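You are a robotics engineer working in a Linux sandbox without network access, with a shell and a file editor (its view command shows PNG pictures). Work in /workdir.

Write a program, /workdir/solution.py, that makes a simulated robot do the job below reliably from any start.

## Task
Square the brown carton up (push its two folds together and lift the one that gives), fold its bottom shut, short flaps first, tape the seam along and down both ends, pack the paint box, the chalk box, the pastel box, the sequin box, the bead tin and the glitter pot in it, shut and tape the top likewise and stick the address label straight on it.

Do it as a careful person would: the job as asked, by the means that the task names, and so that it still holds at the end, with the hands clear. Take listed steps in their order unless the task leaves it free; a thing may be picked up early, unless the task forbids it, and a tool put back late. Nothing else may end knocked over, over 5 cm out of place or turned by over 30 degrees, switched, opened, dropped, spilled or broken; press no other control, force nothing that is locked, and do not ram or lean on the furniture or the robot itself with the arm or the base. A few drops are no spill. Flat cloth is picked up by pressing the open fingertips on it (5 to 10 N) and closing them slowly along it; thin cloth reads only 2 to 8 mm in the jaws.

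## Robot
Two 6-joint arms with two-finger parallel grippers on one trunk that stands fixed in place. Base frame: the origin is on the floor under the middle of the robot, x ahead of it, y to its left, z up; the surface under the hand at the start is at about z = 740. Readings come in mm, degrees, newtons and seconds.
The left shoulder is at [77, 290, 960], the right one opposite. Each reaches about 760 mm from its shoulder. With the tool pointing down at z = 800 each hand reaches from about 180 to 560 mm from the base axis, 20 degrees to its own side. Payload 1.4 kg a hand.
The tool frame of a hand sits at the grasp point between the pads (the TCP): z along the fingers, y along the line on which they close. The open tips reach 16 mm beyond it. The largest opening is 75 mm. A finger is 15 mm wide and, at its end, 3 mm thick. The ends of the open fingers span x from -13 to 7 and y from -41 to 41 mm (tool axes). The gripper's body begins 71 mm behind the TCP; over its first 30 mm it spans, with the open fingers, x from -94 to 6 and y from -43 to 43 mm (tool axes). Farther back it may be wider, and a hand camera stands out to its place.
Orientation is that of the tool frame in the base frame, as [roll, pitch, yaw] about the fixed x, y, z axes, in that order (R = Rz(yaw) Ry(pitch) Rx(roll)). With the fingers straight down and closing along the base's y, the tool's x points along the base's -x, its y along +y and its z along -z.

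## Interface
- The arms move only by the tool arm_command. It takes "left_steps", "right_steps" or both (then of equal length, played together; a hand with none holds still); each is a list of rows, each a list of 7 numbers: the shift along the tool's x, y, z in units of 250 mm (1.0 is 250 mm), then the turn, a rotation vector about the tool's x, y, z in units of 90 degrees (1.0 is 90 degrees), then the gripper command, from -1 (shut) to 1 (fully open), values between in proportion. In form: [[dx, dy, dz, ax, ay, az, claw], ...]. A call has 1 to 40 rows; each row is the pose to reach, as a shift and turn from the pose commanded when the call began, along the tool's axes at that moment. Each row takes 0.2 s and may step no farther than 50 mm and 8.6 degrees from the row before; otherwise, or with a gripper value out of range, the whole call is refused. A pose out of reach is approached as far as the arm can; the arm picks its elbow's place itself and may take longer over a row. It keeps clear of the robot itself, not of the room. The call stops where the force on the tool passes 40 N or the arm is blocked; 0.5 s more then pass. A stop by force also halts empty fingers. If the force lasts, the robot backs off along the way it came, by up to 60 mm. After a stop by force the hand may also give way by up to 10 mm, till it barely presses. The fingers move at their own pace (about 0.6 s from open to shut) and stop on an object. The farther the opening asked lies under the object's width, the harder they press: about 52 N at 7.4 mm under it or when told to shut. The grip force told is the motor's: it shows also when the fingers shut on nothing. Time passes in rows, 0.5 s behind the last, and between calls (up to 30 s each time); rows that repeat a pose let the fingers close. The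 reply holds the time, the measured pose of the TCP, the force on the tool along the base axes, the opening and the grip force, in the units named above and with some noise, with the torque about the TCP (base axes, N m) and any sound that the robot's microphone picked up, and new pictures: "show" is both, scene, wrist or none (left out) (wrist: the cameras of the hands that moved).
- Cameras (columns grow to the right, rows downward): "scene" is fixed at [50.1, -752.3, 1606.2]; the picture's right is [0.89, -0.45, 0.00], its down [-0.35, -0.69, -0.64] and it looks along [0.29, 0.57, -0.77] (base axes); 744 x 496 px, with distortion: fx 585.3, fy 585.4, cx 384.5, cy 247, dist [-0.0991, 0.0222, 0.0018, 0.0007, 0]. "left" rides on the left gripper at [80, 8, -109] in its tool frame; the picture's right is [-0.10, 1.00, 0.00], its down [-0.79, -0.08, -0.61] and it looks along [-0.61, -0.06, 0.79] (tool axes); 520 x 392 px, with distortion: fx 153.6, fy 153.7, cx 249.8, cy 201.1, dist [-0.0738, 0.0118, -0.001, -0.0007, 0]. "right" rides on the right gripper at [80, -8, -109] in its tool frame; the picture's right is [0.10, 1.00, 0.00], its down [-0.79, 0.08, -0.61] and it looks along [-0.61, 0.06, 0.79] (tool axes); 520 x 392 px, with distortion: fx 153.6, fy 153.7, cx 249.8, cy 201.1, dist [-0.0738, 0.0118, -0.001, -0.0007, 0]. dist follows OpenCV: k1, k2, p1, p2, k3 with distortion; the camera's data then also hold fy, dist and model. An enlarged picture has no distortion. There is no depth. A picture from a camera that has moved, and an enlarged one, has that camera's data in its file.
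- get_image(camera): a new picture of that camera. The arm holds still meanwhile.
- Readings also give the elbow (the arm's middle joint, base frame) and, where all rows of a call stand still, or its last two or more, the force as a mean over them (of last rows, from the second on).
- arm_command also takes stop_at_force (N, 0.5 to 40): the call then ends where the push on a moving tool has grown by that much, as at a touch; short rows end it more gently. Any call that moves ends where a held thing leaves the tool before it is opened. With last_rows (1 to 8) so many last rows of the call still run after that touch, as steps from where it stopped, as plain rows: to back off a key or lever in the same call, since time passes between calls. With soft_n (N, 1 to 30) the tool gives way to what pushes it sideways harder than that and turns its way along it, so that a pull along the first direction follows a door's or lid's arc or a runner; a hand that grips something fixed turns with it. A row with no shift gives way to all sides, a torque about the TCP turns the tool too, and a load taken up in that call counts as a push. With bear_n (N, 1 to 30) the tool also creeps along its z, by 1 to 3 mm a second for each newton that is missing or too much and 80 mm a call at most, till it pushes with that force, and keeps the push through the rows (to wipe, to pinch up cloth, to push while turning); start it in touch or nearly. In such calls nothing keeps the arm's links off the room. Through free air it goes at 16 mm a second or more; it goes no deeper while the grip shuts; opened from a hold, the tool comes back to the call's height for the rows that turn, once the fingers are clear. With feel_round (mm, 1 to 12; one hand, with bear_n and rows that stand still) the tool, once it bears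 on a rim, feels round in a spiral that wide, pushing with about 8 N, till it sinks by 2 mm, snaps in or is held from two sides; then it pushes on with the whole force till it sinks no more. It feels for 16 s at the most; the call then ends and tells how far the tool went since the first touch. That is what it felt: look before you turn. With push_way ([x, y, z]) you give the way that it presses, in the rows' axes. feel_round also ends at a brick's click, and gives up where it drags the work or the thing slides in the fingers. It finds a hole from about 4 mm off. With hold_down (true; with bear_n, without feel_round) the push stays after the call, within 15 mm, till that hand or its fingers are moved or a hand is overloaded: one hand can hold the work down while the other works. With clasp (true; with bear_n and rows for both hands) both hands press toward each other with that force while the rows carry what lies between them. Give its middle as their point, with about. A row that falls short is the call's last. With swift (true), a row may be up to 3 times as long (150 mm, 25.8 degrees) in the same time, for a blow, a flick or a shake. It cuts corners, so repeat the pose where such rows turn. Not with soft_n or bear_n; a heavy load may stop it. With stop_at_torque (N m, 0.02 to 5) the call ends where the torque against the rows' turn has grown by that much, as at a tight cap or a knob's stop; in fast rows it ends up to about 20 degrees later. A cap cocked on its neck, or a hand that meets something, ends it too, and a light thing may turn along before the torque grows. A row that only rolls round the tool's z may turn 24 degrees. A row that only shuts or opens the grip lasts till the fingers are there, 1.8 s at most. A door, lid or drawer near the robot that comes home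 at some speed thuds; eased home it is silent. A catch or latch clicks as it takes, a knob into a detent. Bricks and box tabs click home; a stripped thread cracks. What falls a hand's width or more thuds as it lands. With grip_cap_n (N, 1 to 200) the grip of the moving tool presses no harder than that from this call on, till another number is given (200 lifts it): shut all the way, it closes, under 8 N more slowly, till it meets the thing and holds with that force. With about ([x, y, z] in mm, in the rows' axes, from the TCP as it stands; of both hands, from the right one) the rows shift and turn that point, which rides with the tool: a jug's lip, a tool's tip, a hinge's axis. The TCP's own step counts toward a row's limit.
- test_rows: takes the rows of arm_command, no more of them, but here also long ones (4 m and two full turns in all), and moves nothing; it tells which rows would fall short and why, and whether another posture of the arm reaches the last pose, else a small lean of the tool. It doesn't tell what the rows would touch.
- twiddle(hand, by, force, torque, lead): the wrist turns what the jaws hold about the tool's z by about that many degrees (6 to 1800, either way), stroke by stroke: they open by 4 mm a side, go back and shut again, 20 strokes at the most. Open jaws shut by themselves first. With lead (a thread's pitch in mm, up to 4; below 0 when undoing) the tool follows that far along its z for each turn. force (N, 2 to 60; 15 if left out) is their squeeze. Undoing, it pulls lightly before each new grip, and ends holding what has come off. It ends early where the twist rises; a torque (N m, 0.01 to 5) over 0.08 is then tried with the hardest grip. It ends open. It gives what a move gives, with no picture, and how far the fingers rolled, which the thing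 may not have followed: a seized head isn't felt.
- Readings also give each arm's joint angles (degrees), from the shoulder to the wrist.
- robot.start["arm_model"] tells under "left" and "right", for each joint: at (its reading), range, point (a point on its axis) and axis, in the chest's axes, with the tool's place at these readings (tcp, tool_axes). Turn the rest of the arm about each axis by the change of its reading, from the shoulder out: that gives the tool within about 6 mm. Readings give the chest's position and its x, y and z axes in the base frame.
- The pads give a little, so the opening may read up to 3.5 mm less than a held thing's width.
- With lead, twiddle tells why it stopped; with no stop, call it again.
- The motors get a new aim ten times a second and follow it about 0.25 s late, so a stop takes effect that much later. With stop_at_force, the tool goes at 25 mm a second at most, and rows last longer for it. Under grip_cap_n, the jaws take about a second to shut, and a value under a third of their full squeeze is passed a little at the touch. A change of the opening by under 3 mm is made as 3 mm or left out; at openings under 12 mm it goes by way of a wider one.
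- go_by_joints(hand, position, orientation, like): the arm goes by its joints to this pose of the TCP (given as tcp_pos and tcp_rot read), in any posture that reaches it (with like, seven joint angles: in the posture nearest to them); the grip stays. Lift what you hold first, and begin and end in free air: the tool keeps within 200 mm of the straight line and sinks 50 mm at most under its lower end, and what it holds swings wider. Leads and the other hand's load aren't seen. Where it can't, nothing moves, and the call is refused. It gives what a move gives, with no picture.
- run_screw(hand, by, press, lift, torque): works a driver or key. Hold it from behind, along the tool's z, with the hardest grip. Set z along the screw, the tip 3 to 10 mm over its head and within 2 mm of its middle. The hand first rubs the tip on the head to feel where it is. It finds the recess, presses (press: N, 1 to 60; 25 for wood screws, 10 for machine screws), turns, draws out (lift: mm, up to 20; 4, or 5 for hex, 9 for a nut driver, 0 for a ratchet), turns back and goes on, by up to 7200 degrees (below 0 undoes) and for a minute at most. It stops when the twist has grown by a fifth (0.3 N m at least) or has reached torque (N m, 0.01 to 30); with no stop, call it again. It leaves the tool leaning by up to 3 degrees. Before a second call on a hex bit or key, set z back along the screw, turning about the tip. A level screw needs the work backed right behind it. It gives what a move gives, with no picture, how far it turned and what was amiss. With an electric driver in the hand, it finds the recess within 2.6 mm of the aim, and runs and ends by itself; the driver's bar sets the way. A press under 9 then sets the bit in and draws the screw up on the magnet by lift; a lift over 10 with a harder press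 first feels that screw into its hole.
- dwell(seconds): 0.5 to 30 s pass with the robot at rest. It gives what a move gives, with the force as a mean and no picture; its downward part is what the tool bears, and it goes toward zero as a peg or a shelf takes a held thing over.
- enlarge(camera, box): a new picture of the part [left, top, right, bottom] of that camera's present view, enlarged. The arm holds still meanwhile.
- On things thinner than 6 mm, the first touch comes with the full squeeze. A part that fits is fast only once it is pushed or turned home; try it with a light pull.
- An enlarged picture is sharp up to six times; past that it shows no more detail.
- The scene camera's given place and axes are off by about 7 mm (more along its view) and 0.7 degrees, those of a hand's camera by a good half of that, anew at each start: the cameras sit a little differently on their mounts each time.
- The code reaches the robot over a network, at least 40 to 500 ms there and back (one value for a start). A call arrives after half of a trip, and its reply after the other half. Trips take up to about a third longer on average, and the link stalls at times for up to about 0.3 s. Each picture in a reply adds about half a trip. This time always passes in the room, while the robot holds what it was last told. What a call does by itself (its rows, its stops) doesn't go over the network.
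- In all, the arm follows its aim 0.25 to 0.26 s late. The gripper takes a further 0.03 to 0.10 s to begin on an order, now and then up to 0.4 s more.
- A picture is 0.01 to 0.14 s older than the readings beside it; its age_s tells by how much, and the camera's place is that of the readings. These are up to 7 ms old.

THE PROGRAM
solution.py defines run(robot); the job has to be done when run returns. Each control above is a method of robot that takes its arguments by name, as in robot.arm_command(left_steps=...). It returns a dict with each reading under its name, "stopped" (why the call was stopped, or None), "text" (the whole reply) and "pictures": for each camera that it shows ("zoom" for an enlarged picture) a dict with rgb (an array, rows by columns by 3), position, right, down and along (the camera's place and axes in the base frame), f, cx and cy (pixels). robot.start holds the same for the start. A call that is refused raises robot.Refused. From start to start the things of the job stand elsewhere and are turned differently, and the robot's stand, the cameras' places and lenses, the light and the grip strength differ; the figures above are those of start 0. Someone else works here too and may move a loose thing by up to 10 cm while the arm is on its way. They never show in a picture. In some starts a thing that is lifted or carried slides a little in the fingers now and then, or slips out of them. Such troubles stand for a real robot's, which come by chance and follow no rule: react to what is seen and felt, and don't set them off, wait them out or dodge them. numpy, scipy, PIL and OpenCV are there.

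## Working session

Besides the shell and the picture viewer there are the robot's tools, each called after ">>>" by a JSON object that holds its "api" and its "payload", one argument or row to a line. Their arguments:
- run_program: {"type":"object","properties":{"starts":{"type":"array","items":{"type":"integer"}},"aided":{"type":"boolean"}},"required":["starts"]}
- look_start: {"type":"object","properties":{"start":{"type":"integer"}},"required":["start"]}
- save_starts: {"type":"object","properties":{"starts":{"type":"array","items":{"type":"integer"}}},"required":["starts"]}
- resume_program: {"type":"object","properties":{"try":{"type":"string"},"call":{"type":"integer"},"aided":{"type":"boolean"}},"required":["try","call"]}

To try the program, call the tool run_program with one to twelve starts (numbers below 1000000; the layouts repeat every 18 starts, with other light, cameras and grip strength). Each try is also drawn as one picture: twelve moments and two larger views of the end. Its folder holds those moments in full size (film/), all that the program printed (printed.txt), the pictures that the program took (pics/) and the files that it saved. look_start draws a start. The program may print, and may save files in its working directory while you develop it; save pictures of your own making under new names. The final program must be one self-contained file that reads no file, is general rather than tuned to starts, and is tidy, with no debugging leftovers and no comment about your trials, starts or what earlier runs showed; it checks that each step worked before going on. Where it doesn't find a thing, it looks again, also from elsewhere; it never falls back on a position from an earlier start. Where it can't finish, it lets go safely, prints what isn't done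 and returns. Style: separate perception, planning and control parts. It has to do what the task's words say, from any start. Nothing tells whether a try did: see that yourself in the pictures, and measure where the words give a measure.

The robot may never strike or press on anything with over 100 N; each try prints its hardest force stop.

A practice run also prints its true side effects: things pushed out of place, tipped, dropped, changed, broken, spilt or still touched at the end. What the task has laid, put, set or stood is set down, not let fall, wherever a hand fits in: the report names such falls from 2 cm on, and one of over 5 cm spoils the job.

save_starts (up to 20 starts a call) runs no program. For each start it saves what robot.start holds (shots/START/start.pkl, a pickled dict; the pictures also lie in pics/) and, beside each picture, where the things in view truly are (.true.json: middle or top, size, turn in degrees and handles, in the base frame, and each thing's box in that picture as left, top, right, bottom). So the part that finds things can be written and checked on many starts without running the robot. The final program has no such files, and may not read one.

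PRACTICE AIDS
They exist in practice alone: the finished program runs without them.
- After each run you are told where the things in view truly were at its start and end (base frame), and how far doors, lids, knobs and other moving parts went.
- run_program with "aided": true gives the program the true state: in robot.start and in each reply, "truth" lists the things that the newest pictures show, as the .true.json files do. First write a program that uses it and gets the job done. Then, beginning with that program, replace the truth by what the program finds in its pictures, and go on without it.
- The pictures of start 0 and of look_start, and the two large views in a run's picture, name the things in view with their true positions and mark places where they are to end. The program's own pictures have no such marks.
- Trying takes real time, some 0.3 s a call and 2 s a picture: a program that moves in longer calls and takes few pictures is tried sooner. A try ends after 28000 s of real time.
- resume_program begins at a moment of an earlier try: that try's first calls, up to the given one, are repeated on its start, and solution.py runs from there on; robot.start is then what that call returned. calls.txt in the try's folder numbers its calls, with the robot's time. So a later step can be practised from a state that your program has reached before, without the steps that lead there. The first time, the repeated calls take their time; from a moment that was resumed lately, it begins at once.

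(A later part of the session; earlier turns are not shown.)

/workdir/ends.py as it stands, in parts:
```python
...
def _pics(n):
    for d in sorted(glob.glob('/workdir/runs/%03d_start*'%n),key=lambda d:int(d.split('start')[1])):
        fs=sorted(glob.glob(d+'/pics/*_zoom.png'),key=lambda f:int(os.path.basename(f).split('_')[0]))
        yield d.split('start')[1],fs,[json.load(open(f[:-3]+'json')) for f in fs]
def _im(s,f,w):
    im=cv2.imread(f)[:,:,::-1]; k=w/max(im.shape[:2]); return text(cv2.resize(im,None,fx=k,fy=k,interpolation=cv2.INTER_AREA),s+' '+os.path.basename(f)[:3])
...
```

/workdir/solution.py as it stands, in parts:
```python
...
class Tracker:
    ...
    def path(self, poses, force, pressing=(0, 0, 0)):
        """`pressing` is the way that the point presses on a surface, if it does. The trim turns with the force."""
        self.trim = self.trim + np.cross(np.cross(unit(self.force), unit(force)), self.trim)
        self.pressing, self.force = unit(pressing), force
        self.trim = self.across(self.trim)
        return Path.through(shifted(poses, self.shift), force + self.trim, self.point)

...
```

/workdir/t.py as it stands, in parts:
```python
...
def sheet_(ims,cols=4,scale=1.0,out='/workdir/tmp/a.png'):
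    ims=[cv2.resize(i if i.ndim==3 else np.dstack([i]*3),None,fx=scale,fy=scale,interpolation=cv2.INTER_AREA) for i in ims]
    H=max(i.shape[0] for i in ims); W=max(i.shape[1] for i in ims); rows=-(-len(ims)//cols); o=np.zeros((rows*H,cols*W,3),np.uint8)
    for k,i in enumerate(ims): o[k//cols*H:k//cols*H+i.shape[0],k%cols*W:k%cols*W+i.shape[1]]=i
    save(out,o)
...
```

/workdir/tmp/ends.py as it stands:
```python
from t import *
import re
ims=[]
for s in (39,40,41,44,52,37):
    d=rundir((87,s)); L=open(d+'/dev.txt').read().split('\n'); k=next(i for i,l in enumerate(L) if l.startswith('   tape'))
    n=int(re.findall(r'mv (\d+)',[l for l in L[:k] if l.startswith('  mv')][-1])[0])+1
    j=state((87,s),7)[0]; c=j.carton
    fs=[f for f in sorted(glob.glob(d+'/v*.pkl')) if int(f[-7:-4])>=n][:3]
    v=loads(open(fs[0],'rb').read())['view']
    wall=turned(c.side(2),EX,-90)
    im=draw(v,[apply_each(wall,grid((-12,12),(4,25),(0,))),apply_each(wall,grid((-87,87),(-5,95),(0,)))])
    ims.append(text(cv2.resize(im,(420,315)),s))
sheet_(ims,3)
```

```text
truly, at the start (base frame, mm): brown carton middle [317.0, 112.0, 742.0], turned -75.0 degrees; paint box middle [396.0, 354.0, 754.0], turned -171.0 degrees; brown carton inside top [274.0, 100.0, 828.0], turned -75.0 degrees; chalk box middle [263.0, 326.0, 751.0], turned 122.0 degrees; pastel box middle [283.0, 449.0, 750.0], turned -75.0 degrees; sequin box middle [511.0, 255.0, 752.0], turned 106.0 degrees; bead tin middle [515.0, 368.0, 752.0], turned 46.0 degrees; glitter pot middle [539.0, 454.0, 756.0], turned -83.0 degrees; address label middle [684.0, -284.0, 815.0], turned -91.0 degrees; brown carton back bottom flap middle [270.0, -77.0, 752.0], turned to 0.0 degrees (shut 90.0, open 0.0); brown carton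 back wall middle [361.0, -52.0, 752.0], turned to 178.0 degrees (shut 90.0, open 0.0); brown carton front bottom flap middle [227.0, 87.0, 742.0], turned to 0.0 degrees (shut 90.0, open 0.0); brown carton right bottom flap middle [283.0, -110.0, 745.0], turned to -0.0 degrees (shut 90.0, open 0.0); brown carton left bottom flap middle [221.0, 122.0, 749.0], turned to 0.0 degrees (shut 90.0, open 0.0); brown carton right wall middle [370.0, -87.0, 745.0], turned to 2.0 degrees (shut 90.0, open 0.0); brown carton left wall middle [308.0, 146.0, 749.0], turned to 2.0 degrees (shut 90.0, open 0.0)
truly, at the end (base frame, mm): brown carton middle [505.0, -20.0, 792.0], turned -113.0 degrees; paint box middle [456.0, -5.0, 761.0], turned 65.0 degrees; brown carton inside top [425.0, 14.0, 748.0], turned -113.0 degrees; chalk box middle [389.0, 24.0, 758.0], turned -115.0 degrees; pastel box middle [390.0, 23.0, 779.0], turned -114.0 degrees; bead tin middle [454.0, -2.0, 811.0], turned 172.0 degrees; glitter pot middle [392.0, 25.0, 805.0], turned 60.0 degrees; address label middle [456.0, -6.0, 845.0], turned -23.0 degrees; red tape gun middle [404.0, -292.0, 769.0], turned 23.0 degrees; brown carton right wall middle [376.0, -101.0, 792.0], turned to 87.7 degrees (shut 90.0, open 0.0); brown carton right top flap middle [392.0, -61.0, 839.0], turned to 90.2 degrees (shut 90.0, open 0.0); brown carton left top flap middle [457.0, 83.0, 839.0], turned to 90.0 degrees (shut 90.0, open 0.0); brown carton left wall middle [472.0, 123.0, 792.0], turned to 87.7 degrees (shut 90.0, open 0.0); brown carton back top flap middle [383.0, 25.0, 843.0], turned to 89.9 degrees (shut 90.0, open 0.0); wooden gift tray middle [300.0, 680.0, 755.0], turned -90.0 degrees
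truly, parts that move: brown carton back bottom flap turns from 90 (shut) to 0 (open) degrees: 0 at the start, 0 to 90.3 on the way, 90 at the end; brown carton back wall turns from 90 (shut) to 0 (open) degrees: 178 at the start, 45 to 178 on the way, 92.3 at the end; brown carton front bottom flap turns from 90 (shut) to 0 (open) degrees: 0 at the start, 0 to 90.3 on the way, 90 at the end; brown carton right bottom flap turns from 90 (shut) to 0 (open) degrees: -0 at the start, -0 to 145.1 on the way, 89.7 at the end; brown carton left bottom flap turns from 90 (shut) to 0 (open) degrees: 0 at the start, 0 to 144.5 on the way, 89.7 at the end; brown carton right wall turns from 90 (shut) to 0 (open) degrees: 2 at the start, 2 to 135 on the way, 87.7 at the end; brown carton left wall turns from 90 (shut) to 0 (open) degrees: 2 at the start, 2 to 106.6 on the way, 87.7 at the end; brown carton left top flap turns from 90 (shut) to 0 (open) degrees: 0 at the start, 0 to 145.4 on the way, 90 at the end
The carton is packed, taped and labelled.

start 151: the program ran to its end; ended at 1699 s after 764 calls; force stops 0; side effects: none; picture: runs/101_start151/film.png
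truly, at the start (base frame, mm): paint box middle [556.0, 174.0, 754.0], turned -70.0 degrees; brown carton inside top [425.0, -45.0, 828.0], turned -87.0 degrees; chalk box middle [367.0, 170.0, 751.0], turned -1.0 degrees; pastel box middle [470.0, 276.0, 750.0], turned 9.0 degrees; sequin box middle [727.0, 240.0, 752.0], turned -93.0 degrees; bead tin middle [591.0, 287.0, 752.0], turned -29.0 degrees; glitter pot middle [358.0, 301.0, 756.0], turned -168.0 degrees; address label middle [749.0, -414.0, 815.0], turned -75.0 degrees; brown carton front bottom flap middle [376.0, -47.0, 742.0], turned to 0.0 degrees (shut 90.0, open 0.0); brown carton left bottom flap middle [378.0, -12.0, 749.0], turned to 0.0 degrees (shut 90.0, open 0.0); brown carton back bottom flap middle [385.0, -217.0, 752.0], turned to 0.0 degrees (shut 90.0, open 0.0); brown carton left wall middle [468.0, -7.0, 749.0], turned to 2.0 degrees (shut 90.0, open 0.0); brown carton right bottom flap middle [391.0, -252.0, 745.0], turned to -0.0 degrees (shut 90.0, open 0.0); brown carton back wall middle [479.0, -212.0, 752.0], turned to 178.0 degrees (shut 90.0, open 0.0); brown carton right wall middle [481.0, -247.0, 745.0], turned to 2.0 degrees (shut 90.0, open 0.0); brown carton left top flap middle [558.0, -3.0, 749.0], turned to 0.0 degrees (shut 90.0, open 0.0)
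truly, at the end (base frame, mm): brown carton middle [503.0, -96.0, 792.0], turned -114.0 degrees; paint box middle [449.0, -77.0, 761.0], turned -115.0 degrees; brown carton inside top [424.0, -61.0, 748.0], turned -114.0 degrees; chalk box middle [387.0, -47.0, 758.0], turned 63.0 degrees; pastel box middle [388.0, -46.0, 779.0], turned 62.0 degrees; sequin box middle [453.0, -74.0, 787.0], turned -115.0 degrees; bead tin middle [450.0, -75.0, 811.0], turned 106.0 degrees; glitter pot middle [390.0, -44.0, 805.0], turned -110.0 degrees; address label middle [456.0, -78.0, 845.0], turned -24.0 degrees; brown carton right top flap middle [392.0, -133.0, 839.0], turned to 90.0 degrees (shut 90.0, open 0.0); brown carton right wall middle [375.0, -172.0, 792.0], turned to 90.0 degrees (shut 90.0, open 0.0); wooden gift tray middle [399.0, 530.0, 755.0], turned -90.0 degrees; red tape gun middle [510.0, -399.0, 769.0], turned 9.0 degrees; brown carton front top flap middle [464.0, -78.0, 843.0], turned to 90.3 degrees (shut 90.0, open 0.0); brown carton back top flap middle [384.0, -43.0, 843.0], turned to 89.9 degrees (shut 90.0, open 0.0)
truly, parts that move: brown carton front bottom flap turns from 90 (shut) to 0 (open) degrees: 0 at the start, -0.2 to 90.3 on the way, 90 at the end; brown carton left bottom flap turns from 90 (shut) to 0 (open) degrees: 0 at the start, 0 to 146.3 on the way, 89.7 at the end; brown carton back bottom flap turns from 90 (shut) to 0 (open) degrees: 0 at the start, 0 to 90.3 on the way, 90 at the end; brown carton left wall turns from 90 (shut) to 0 (open) degrees: 2 at the start, 2 to 106.2 on the way, 90 at the end; brown carton right bottom flap turns from 90 (shut) to 0 (open) degrees: -0 at the start, -0 to 146.6 on the way, 89.7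 at the end; brown carton back wall turns from 90 (shut) to 0 (open) degrees: 178 at the start, 45 to 178 on the way, 90 at the end; brown carton right wall turns from 90 (shut) to 0 (open) degrees: 2 at the start, 2 to 135 on the way, 90 at the end; brown carton left top flap turns from 90 (shut) to 0 (open) degrees: 0 at the start, 0 to 147.2 on the way, 90 at the end
The carton is packed, taped and labelled.

start 152: the program ran to its end; ended at 1729 s after 779 calls; force stops 0; side effects: none; picture: runs/101_start152/film.png
truly, at the start (base frame, mm): brown carton middle [483.0, 58.0, 742.0], turned -79.0 degrees; paint box middle [500.0, 355.0, 754.0], turned 68.0 degrees; brown carton inside top [440.0, 49.0, 828.0], turned -79.0 degrees; chalk box middle [375.0, 247.0, 751.0], turned 169.0 degrees; pastel box middle [398.0, 373.0, 750.0], turned -131.0 degrees; sequin box middle [677.0, 294.0, 752.0], turned -21.0 degrees; bead tin middle [630.0, 412.0, 752.0], turned -94.0 degrees; glitter pot middle [584.0, 270.0, 756.0], turned 101.0 degrees; address label middle [723.0, -356.0, 815.0], turned -96.0 degrees; brown carton back bottom flap middle [423.0, -127.0, 752.0], turned to 0.0 degrees (shut 90.0, open 0.0); brown carton front bottom flap middle [391.0, 40.0, 742.0], turned to 0.0 degrees (shut 90.0, open 0.0); brown carton left bottom flap middle [388.0, 75.0, 749.0], turned to 0.0 degrees (shut 90.0, open 0.0); brown carton right bottom flap middle [434.0, -161.0, 745.0], turned to -0.0 degrees (shut 90.0, open 0.0); brown carton back wall middle [515.0, -109.0, 752.0], turned to 178.0 degrees (shut 90.0, open 0.0); brown carton left wall middle [477.0, 92.0, 749.0], turned to 2.0 degrees (shut 90.0, open 0.0); brown carton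 right wall middle [522.0, -144.0, 745.0], turned to 2.0 degrees (shut 90.0, open 0.0)
truly, at the end (base frame, mm): brown carton middle [504.0, -73.0, 792.0], turned -114.0 degrees; paint box middle [453.0, -55.0, 761.0], turned 62.0 degrees; brown carton inside top [424.0, -38.0, 748.0], turned -114.0 degrees; chalk box middle [389.0, -27.0, 758.0], turned -115.0 degrees; pastel box middle [390.0, -28.0, 779.0], turned -116.0 degrees; sequin box middle [454.0, -57.0, 787.0], turned 66.0 degrees; bead tin middle [450.0, -58.0, 811.0], turned 85.0 degrees; glitter pot middle [391.0, -31.0, 805.0], turned 58.0 degrees; address label middle [456.0, -59.0, 845.0], turned -24.0 degrees; brown carton right top flap middle [390.0, -112.0, 839.0], turned to 90.0 degrees (shut 90.0, open 0.0); brown carton right wall middle [374.0, -152.0, 792.0], turned to 88.1 degrees (shut 90.0, open 0.0); red tape gun middle [493.0, -346.0, 769.0], turned 21.0 degrees; wooden gift tray middle [400.0, 630.0, 755.0], turned -90.0 degrees; brown carton back top flap middle [382.0, -25.0, 843.0], turned to 89.9 degrees (shut 90.0, open 0.0); brown carton front top flap middle [464.0, -56.0, 843.0], turned to 90.3 degrees (shut 90.0, open 0.0)
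truly, parts that move: brown carton back bottom flap turns from 90 (shut) to 0 (open) degrees: 0 at the start, 0 to 90.3 on the way, 90 at the end; brown carton front bottom flap turns from 90 (shut) to 0 (open) degrees: 0 at the start, -0.2 to 90.3 on the way, 90 at the end; brown carton left bottom flap turns from 90 (shut) to 0 (open) degrees: 0 at the start, 0 to 147.6 on the way, 89.7 at the end; brown carton right bottom flap turns from 90 (shut) to 0 (open) degrees: -0 at the start, -0 to 146.7 on the way, 89.7 at the end; brown carton back wall turns from 90 (shut) to 0 (open) degrees: 178 at the start, 45 to 178 on the way, 91.9 at the end; brown carton left wall turns from 90 (shut) to 0 (open) degrees: 2 at the start, 2 to 106.3 on the way, 88.1 at the end; brown carton right wall turns from 90 (shut) to 0 (open) degrees: 2 at the start, 2 to 135 on the way, 88.1 at the end; brown carton back top flap turns from 90 (shut) to 0 (open) degrees: 0 at the start, -0.1 to 90.3 on the way, 89.9 at the end
Trying to square the carton up: a move was stopped: stopped in row 3 (right hand): the arm was blocked (hand on something outside); the commanded pose is now the measured one
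The carton is packed, taped and labelled.

start 153: the program ran to its end; ended at 1980 s after 798 calls; force stops 0; side effects: none; picture: runs/101_start153/film.png
truly, at the start (base frame, mm): brown carton middle [398.0, -30.0, 742.0], turned -90.0 degrees; paint box middle [517.0, 277.0, 754.0], turned 116.0 degrees; brown carton inside top [353.0, -30.0, 828.0], turned -90.0 degrees; chalk box middle [270.0, 192.0, 751.0], turned -172.0 degrees; pastel box middle [258.0, 305.0, 750.0], turned 17.0 degrees; sequin box middle [610.0, 275.0, 752.0], turned 21.0 degrees; bead tin middle [583.0, 175.0, 752.0], turned 49.0 degrees; glitter pot middle [414.0, 323.0, 756.0], turned 107.0 degrees; address label middle [653.0, -460.0, 815.0], turned -90.0 degrees; brown carton front bottom flap middle [304.0, -30.0, 742.0], turned to 0.0 degrees (shut 90.0, open 0.0); wooden gift tray middle [299.0, 530.0, 755.0], turned -90.0 degrees; brown carton left bottom flap middle [308.0, 5.0, 749.0], turned to 0.0 degrees (shut 90.0, open 0.0); brown carton back bottom flap middle [304.0, -200.0, 752.0], turned to 0.0 degrees (shut 90.0, open 0.0); brown carton left wall middle [398.0, 5.0, 749.0], turned to 2.0 degrees (shut 90.0, open 0.0); brown carton back wall middle [398.0, -200.0, 752.0], turned to 178.0 degrees (shut 90.0, open 0.0); ribbon roll middle [170.0, 708.0, 753.0], turned 90.0 degrees
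truly, at the end (base frame, mm): brown carton middle [503.0, -95.0, 792.0], turned -113.0 degrees; brown carton inside top [424.0, -61.0, 748.0], turned -113.0 degrees; chalk box middle [388.0, -49.0, 758.0], turned -116.0 degrees; pastel box middle [388.0, -47.0, 779.0], turned 63.0 degrees; glitter pot middle [390.0, -49.0, 805.0], turned 56.0 degrees; address label middle [458.0, -77.0, 845.0], turned -23.0 degrees; red tape gun middle [396.0, -459.0, 769.0], turned 10.0 degrees; wooden gift tray middle [299.0, 530.0, 755.0], turned -90.0 degrees; brown carton right top flap middle [392.0, -134.0, 839.0], turned to 90.0 degrees (shut 90.0, open 0.0); brown carton right wall middle [375.0, -173.0, 792.0], turned to 89.2 degrees (shut 90.0, open 0.0); brown carton back top flap middle [383.0, -45.0, 843.0], turned to 89.9 degrees (shut 90.0, open 0.0); brown carton front top flap middle [464.0, -78.0, 843.0], turned to 90.3 degrees (shut 90.0, open 0.0)
truly, parts that move: brown carton front bottom flap turns from 90 (shut) to 0 (open) degrees: 0 at the start, -0.2 to 90.3 on the way, 90 at the end; brown carton left bottom flap turns from 90 (shut) to 0 (open) degrees: 0 at the start, 0 to 146.3 on the way, 89.7 at the end; brown carton back bottom flap turns from 90 (shut) to 0 (open) degrees: 0 at the start, -0.2 to 90.3 on the way, 90 at the end; brown carton left wall turns from 90 (shut) to 0 (open) degrees: 2 at the start, 2 to 105.7 on the way, 89.2 at the end; brown carton back wall turns from 90 (shut) to 0 (open) degrees: 178 at the start, 45 to 178 on the way, 90.8 at the end; brown carton left top flap turns from 90 (shut) to 0 (open) degrees: 0 at the start, 0 to 145.4 on the way, 90 at the end; brown carton front top flap turns from 90 (shut) to 0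 (open) degrees: 0 at the start, -1.5 to 90.3 on the way, 90.3 at the end; brown carton back top flap turns from 90 (shut) to 0 (open) degrees: 0 at the start, -0.1 to 90.3 on the way, 89.9 at the end
Trying to pack the chalk box: a move was stopped: stopped in row 1 (left hand): the held thing left the tool; the commanded pose is now the measured one
Trying to pack the sequin box: the left hand does not hold what it should
The carton is packed, taped and labelled.

start 154: the program ran to its end; ended at 1777 s after 805 calls; force stops 0; side effects: none; picture: runs/101_start154/film.png
truly, at the start (base frame, mm): brown carton middle [398.0, 20.0, 742.0], turned -90.0 degrees; paint box middle [433.0, 220.0, 754.0], turned -3.0 degrees; brown carton inside top [353.0, 20.0, 828.0], turned -90.0 degrees; chalk box middle [358.0, 409.0, 751.0], turned 3.0 degrees; pastel box middle [310.0, 254.0, 750.0], turned 59.0 degrees; sequin box middle [439.0, 323.0, 752.0], turned -130.0 degrees; bead tin middle [565.0, 347.0, 752.0], turned 28.0 degrees; glitter pot middle [623.0, 232.0, 756.0], turned 5.0 degrees; address label middle [653.0, -410.0, 815.0], turned -90.0 degrees; brown carton back bottom flap middle [304.0, -150.0, 752.0], turned to 0.0 degrees (shut 90.0, open 0.0); brown carton front bottom flap middle [304.0, 20.0, 742.0], turned to 0.0 degrees (shut 90.0, open 0.0); brown carton left bottom flap middle [308.0, 55.0, 749.0], turned to 0.0 degrees (shut 90.0, open 0.0); brown carton right bottom flap middle [308.0, -185.0, 745.0], turned to -0.0 degrees (shut 90.0, open 0.0); brown carton back wall middle [398.0, -150.0, 752.0], turned to 178.0 degrees (shut 90.0, open 0.0); brown carton left wall middle [398.0, 55.0, 749.0], turned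 to 2.0 degrees (shut 90.0, open 0.0); brown carton right wall middle [398.0, -185.0, 745.0], turned to 2.0 degrees (shut 90.0, open 0.0)
truly, at the end (base frame, mm): brown carton middle [504.0, -74.0, 792.0], turned -112.0 degrees; paint box middle [452.0, -56.0, 761.0], turned -113.0 degrees; brown carton inside top [424.0, -41.0, 748.0], turned -112.0 degrees; chalk box middle [389.0, -33.0, 758.0], turned 66.0 degrees; pastel box middle [389.0, -33.0, 779.0], turned 69.0 degrees; sequin box middle [455.0, -57.0, 787.0], turned 67.0 degrees; bead tin middle [454.0, -56.0, 811.0], turned 163.0 degrees; glitter pot middle [389.0, -31.0, 805.0], turned -43.0 degrees; address label middle [458.0, -58.0, 845.0], turned -22.0 degrees; red tape gun middle [396.0, -409.0, 769.0], turned 10.0 degrees; brown carton right top flap middle [393.0, -115.0, 839.0], turned to 90.0 degrees (shut 90.0, open 0.0); brown carton right wall middle [377.0, -155.0, 792.0], turned to 89.3 degrees (shut 90.0, open 0.0); wooden gift tray middle [299.0, 580.0, 755.0], turned -90.0 degrees; brown carton back top flap middle [383.0, -27.0, 843.0], turned to 89.9 degrees (shut 90.0, open 0.0); brown carton front top flap middle [465.0, -58.0, 843.0], turned to 90.3 degrees (shut 90.0, open 0.0)
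truly, parts that move: brown carton back bottom flap turns from 90 (shut) to 0 (open) degrees: 0 at the start, -0.2 to 90.3 on the way, 90 at the end; brown carton front bottom flap turns from 90 (shut) to 0 (open) degrees: 0 at the start, -0.3 to 90.3 on the way, 90 at the end; brown carton left bottom flap turns from 90 (shut) to 0 (open) degrees: 0 at the start, 0 to 147.3 on the way, 89.7 at the end; brown carton right bottom flap turns from 90 (shut) to 0 (open) degrees: -0 at the start, -0 to 147.3 on the way, 89.7 at the end; brown carton back wall turns from 90 (shut) to 0 (open) degrees: 178 at the start, 45 to 178 on the way, 90.7 at the end; brown carton left wall turns from 90 (shut) to 0 (open) degrees: 2 at the start, 2 to 103.6 on the way, 89.2 at the end; brown carton right wall turns from 90 (shut) to 0 (open) degrees: 2 at the start, 2 to 135 on the way, 89.3 at the end; brown carton back top flap turns from 90 (shut) to 0 (open) degrees: 0 at the start, 0 to 90.3 on the way, 89.9 at the end
Trying to put the tape gun back: a move was stopped: stopped in row 8 (right hand): the held thing left the tool; the commanded pose is now the measured one
The carton is packed, taped and labelled.

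start 155: the program ran to its end; ended at 1918 s after 771 calls; force stops 0; side effects: none; picture: runs/101_start155/film.png
truly, at the start (base frame, mm): brown carton middle [350.0, 25.0, 742.0], turned -88.0 degrees; paint box middle [390.0, 239.0, 754.0], turned -169.0 degrees; brown carton inside top [306.0, 24.0, 828.0], turned -88.0 degrees; chalk box middle [229.0, 241.0, 751.0], turned 13.0 degrees; pastel box middle [320.0, 364.0, 750.0], turned 74.0 degrees; sequin box middle [483.0, 455.0, 752.0], turned 138.0 degrees; bead tin middle [483.0, 326.0, 752.0], turned 76.0 degrees; glitter pot middle [541.0, 254.0, 756.0], turned 174.0 degrees; address label middle [603.0, -360.0, 815.0], turned -90.0 degrees; brown carton back bottom flap middle [261.0, -147.0, 752.0], turned to 0.0 degrees (shut 90.0, open 0.0); brown carton front bottom flap middle [256.0, 23.0, 742.0], turned to 0.0 degrees (shut 90.0, open 0.0); brown carton back wall middle [355.0, -144.0, 752.0], turned to 178.0 degrees (shut 90.0, open 0.0); brown carton left bottom flap middle [259.0, 58.0, 749.0], turned to 0.0 degrees (shut 90.0, open 0.0); brown carton right bottom flap middle [266.0, -182.0, 745.0], turned to -0.0 degrees (shut 90.0, open 0.0); brown carton left wall middle [349.0, 60.0, 749.0], turned to 2.0 degrees (shut 90.0, open 0.0); brown carton back top flap middle [448.0, -142.0, 752.0], turned to 0.0 degrees (shut 90.0, open 0.0)
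truly, at the end (base frame, mm): brown carton middle [483.0, -72.0, 792.0], turned -110.0 degrees; paint box middle [431.0, -58.0, 761.0], turned 69.0 degrees; brown carton inside top [402.0, -42.0, 748.0], turned -110.0 degrees; chalk box middle [366.0, -30.0, 758.0], turned 66.0 degrees; pastel box middle [366.0, -30.0, 779.0], turned 69.0 degrees; sequin box middle [434.0, -59.0, 787.0], turned 68.0 degrees; bead tin middle [432.0, -54.0, 811.0], turned 70.0 degrees; glitter pot middle [368.0, -32.0, 805.0], turned 137.0 degrees; address label middle [436.0, -56.0, 845.0], turned -20.0 degrees; red tape gun middle [354.0, -357.0, 769.0], turned 10.0 degrees; brown carton right top flap middle [374.0, -116.0, 839.0], turned to 90.0 degrees (shut 90.0, open 0.0); brown carton right wall middle [359.0, -157.0, 792.0], turned to 89.7 degrees (shut 90.0, open 0.0); wooden gift tray middle [249.0, 630.0, 755.0], turned -90.0 degrees; brown carton front top flap middle [443.0, -57.0, 843.0], turned to 90.3 degrees (shut 90.0, open 0.0); brown carton back top flap middle [361.0, -27.0, 843.0], turned to 89.9 degrees (shut 90.0, open 0.0)
truly, parts that move: brown carton back bottom flap turns from 90 (shut) to 0 (open) degrees: 0 at the start, 0 to 90.3 on the way, 90 at the end; brown carton front bottom flap turns from 90 (shut) to 0 (open) degrees: 0 at the start, -0.1 to 90.3 on the way, 90 at the end; brown carton back wall turns from 90 (shut) to 0 (open) degrees: 178 at the start, 45 to 178 on the way, 90.3 at the end; brown carton left bottom flap turns from 90 (shut) to 0 (open) degrees: 0 at the start, 0 to 142.8 on the way, 89.7 at the end; brown carton right bottom flap turns from 90 (shut) to 0 (open) degrees: -0 at the start, -0 to 144.9 on the way, 89.7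 at the end; brown carton left wall turns from 90 (shut) to 0 (open) degrees: 2 at the start, 2 to 99.1 on the way, 89.7 at the end; brown carton back top flap turns from 90 (shut) to 0 (open) degrees: 0 at the start, 0 to 90.3 on the way, 89.9 at the end; brown carton front top flap turns from 90 (shut) to 0 (open) degrees: 0 at the start, -1.5 to 90.3 on the way, 90.3 at the end
Trying to pack the chalk box: the left hand does not hold what it should
The carton is packed, taped and labelled.
```

View /workdir/tmp/a.png

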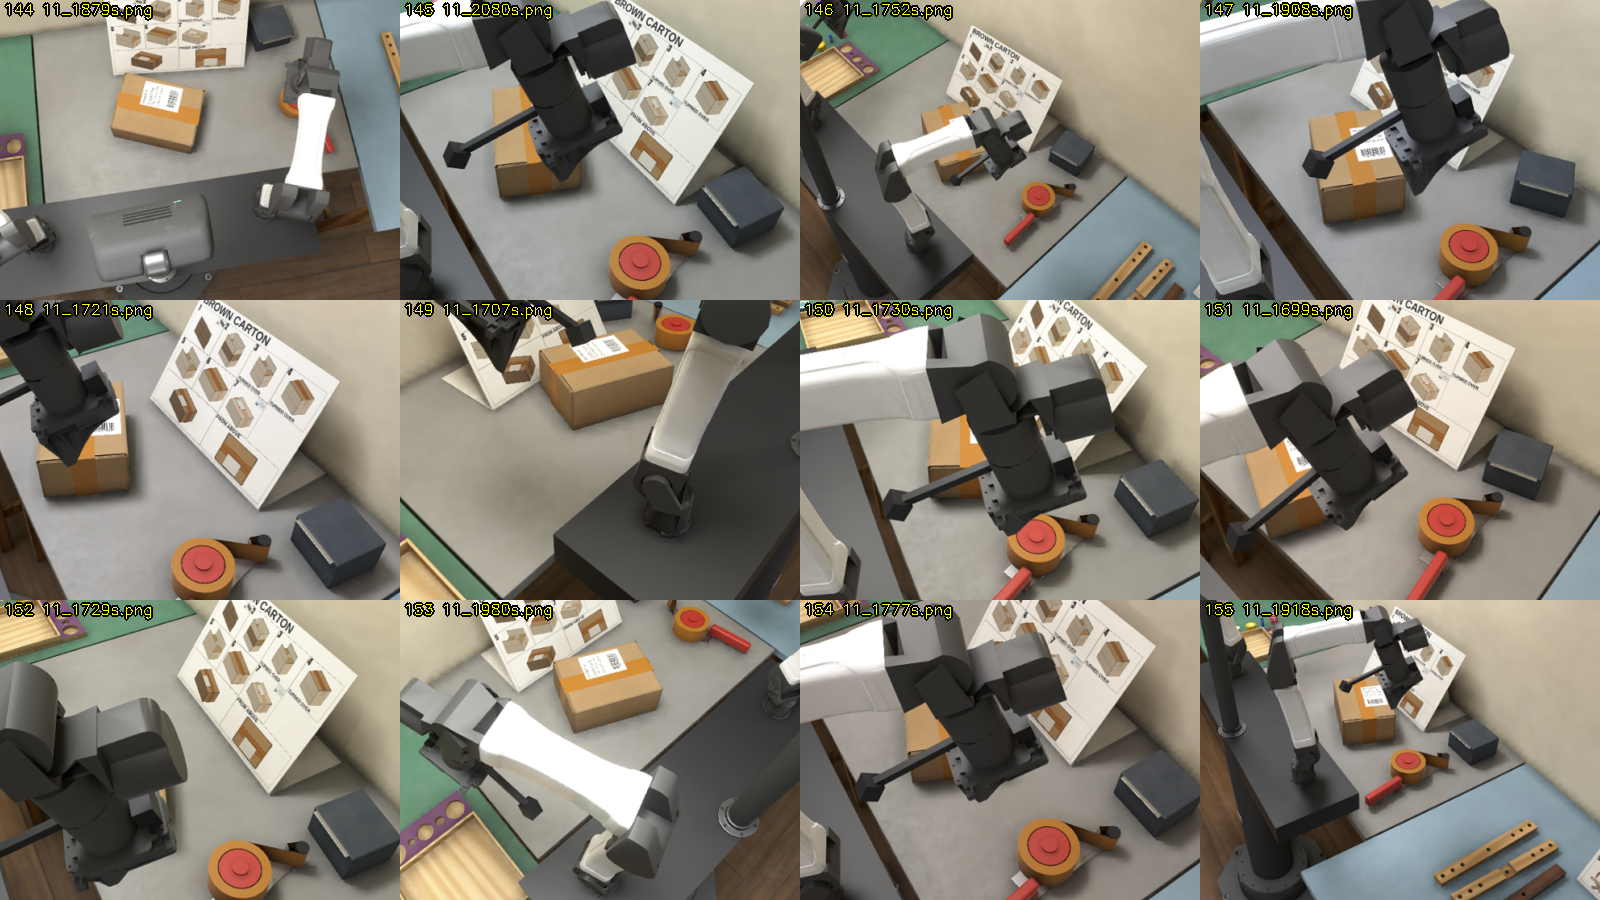

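View /workdir/tmp/b.png

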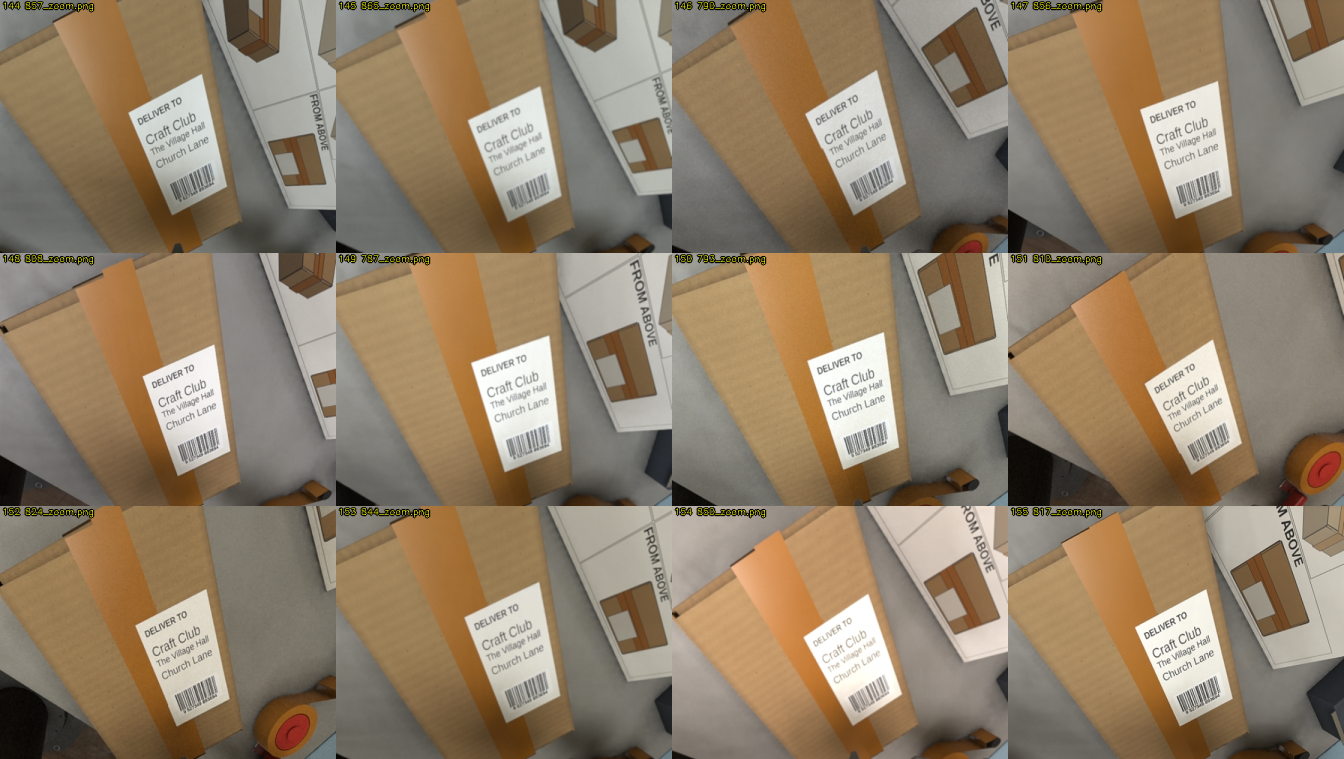

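View /workdir/tmp/c.png

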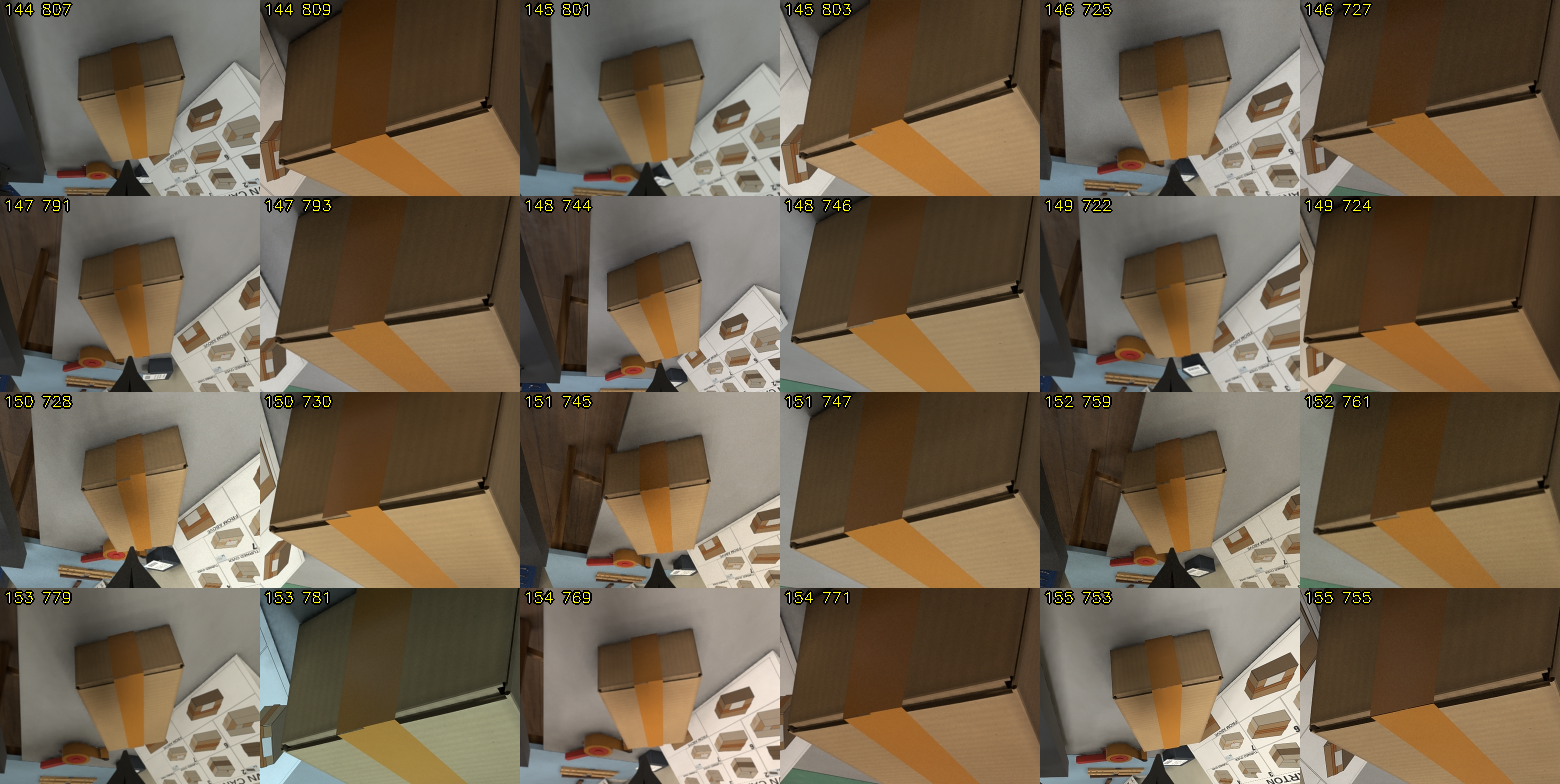

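View /workdir/tmp/d.png

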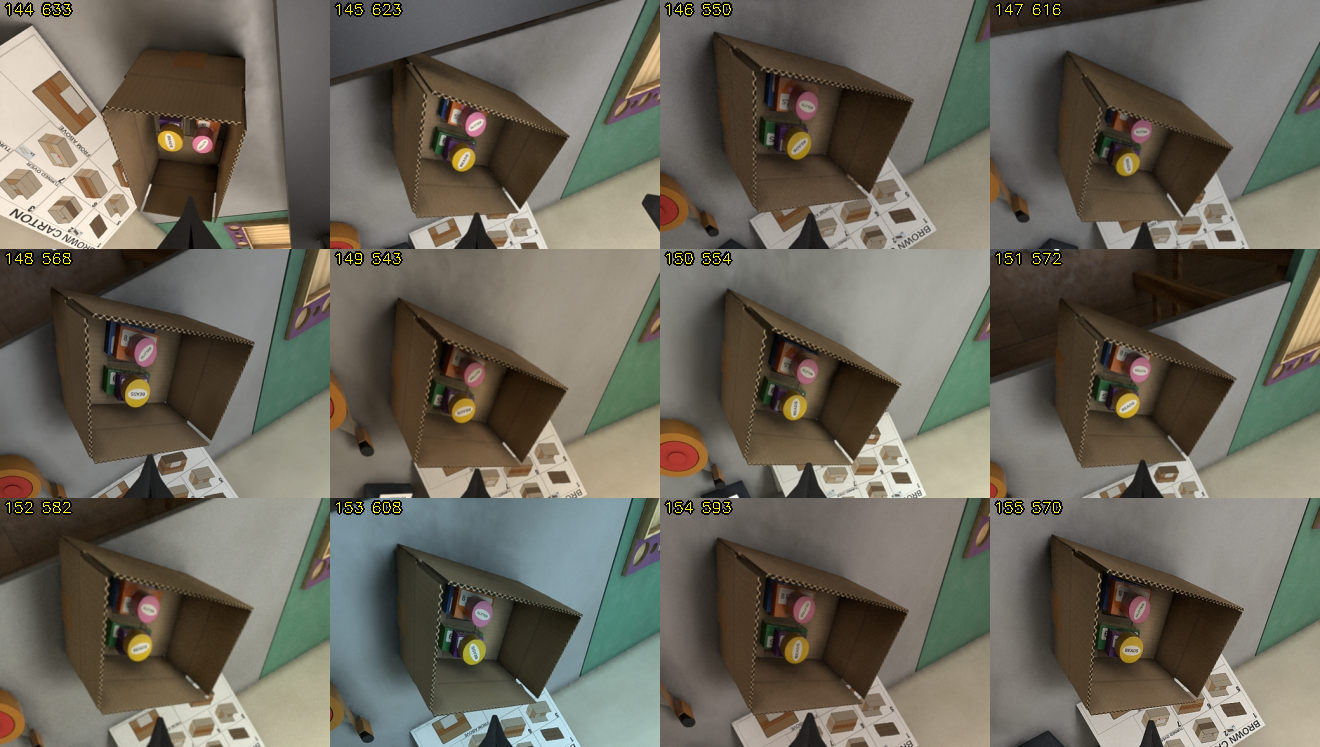

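```bash
cd /workdir; ./py - <<'E'
from ends import *
from ends import _pics,_im
ims=[]
for s,fs,ps in _pics(101):
    k=[i for i,p in enumerate(ps[:-1]) if p['along'][2]>-0.75 and p['along'][1]<-0.15 and p['position'][1]>100 and ps[i+1]['position'][2]<1100 and ps[i+1]['position'][1]<-120 and ps[i+1]['along'][1]>0 and 250<int(os.path.basename(fs[i]).split('_')[0])<480]
    print(s,[os.path.basename(fs[i])[:3] for i in k])
    if k: ims+=[_im(s,fs[i],260) for i in (k[-1],k[-1]+1)]
sheet_(ims,6,1.0)
E
grep -n "open(\|pickle\|truth\|imwrite\|say(\|traceback\|TODO\|start [0-9]" solution.py; head -30 solution.py; awk 'length>120' solution.py | wc -l; python3 -m pyflakes solution.py 2>&1 | head
```

```text
144 ['409']
145 ['429']
146 ['360']
147 ['426']
148 ['358']
149 ['353']
150 ['383']
151 ['381']
152 ['392']
153 ['374']
154 ['421']
155 ['363']
2355:                self.break_open(offset, min(FOLD_GIVES + more, strongest_push(self.tube.frame)))
2374:    def break_open(self, offset, force):
"""Squares a flat carton up, tapes its bottom, packs it, tapes its top and labels it, with two arms.

Parts: geometry, the robot's body, the things of the job, perception, planning, control, and the job itself.
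Lengths are in mm, angles in degrees, forces in N; poses are 4 x 4 matrices in the base frame.
"""
import itertools
import re
from collections import namedtuple
from contextlib import suppress
from functools import partial

import cv2
import numpy as np
from scipy.optimize import least_squares
from scipy.spatial.transform import Rotation


class Trouble(Exception):
    """A step could not be done as planned."""


class NoRoom(Trouble):
    """A move could not be planned; nothing has moved."""


# ========================================================================================================= geometry
# Wherever it makes sense, these functions take stacks of angles, points and poses as well as single ones.
EX, EY, EZ = np.eye(3)


0
python3.13: No module named pyflakes
```

View /workdir/tmp/a.png

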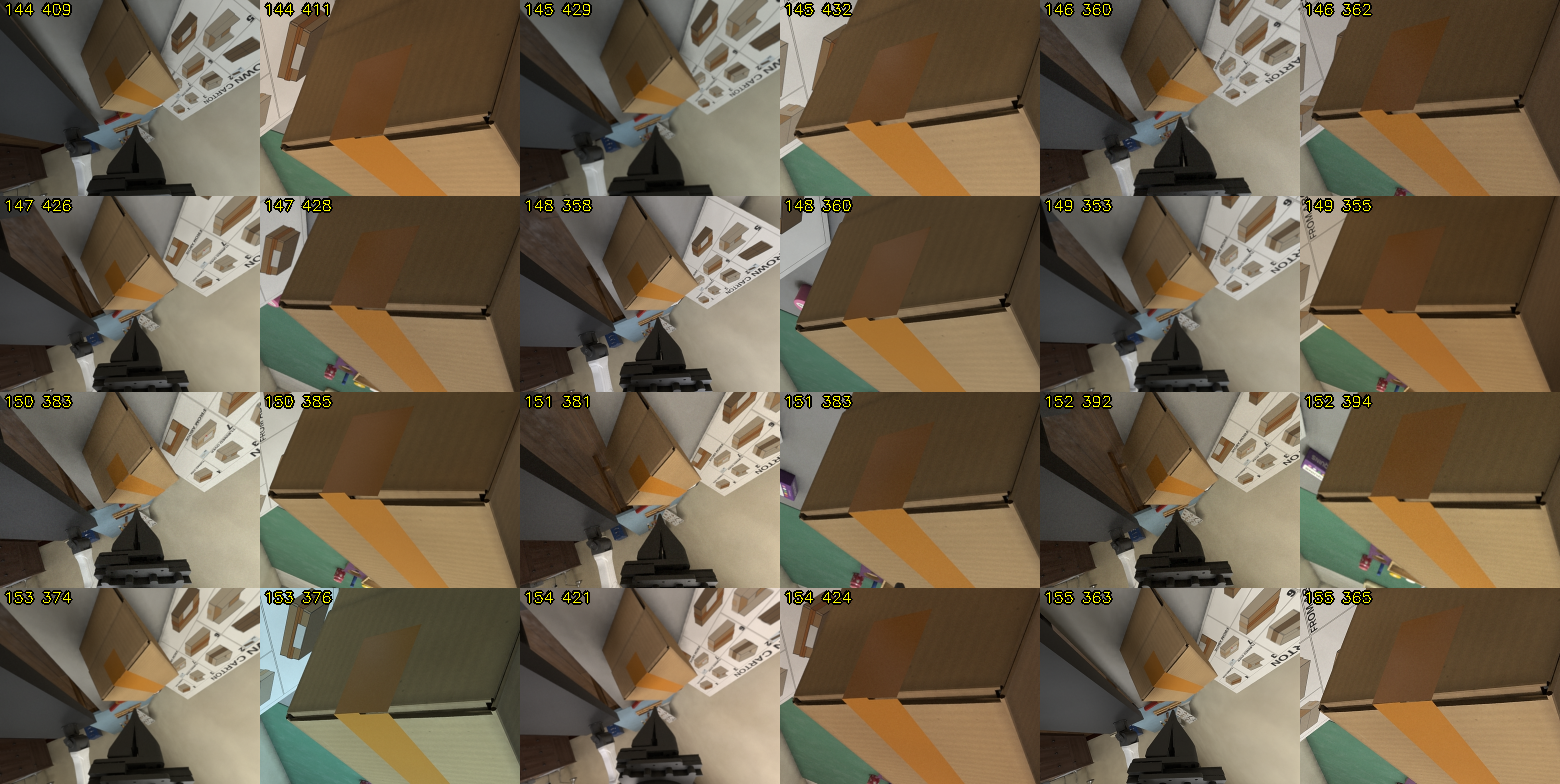

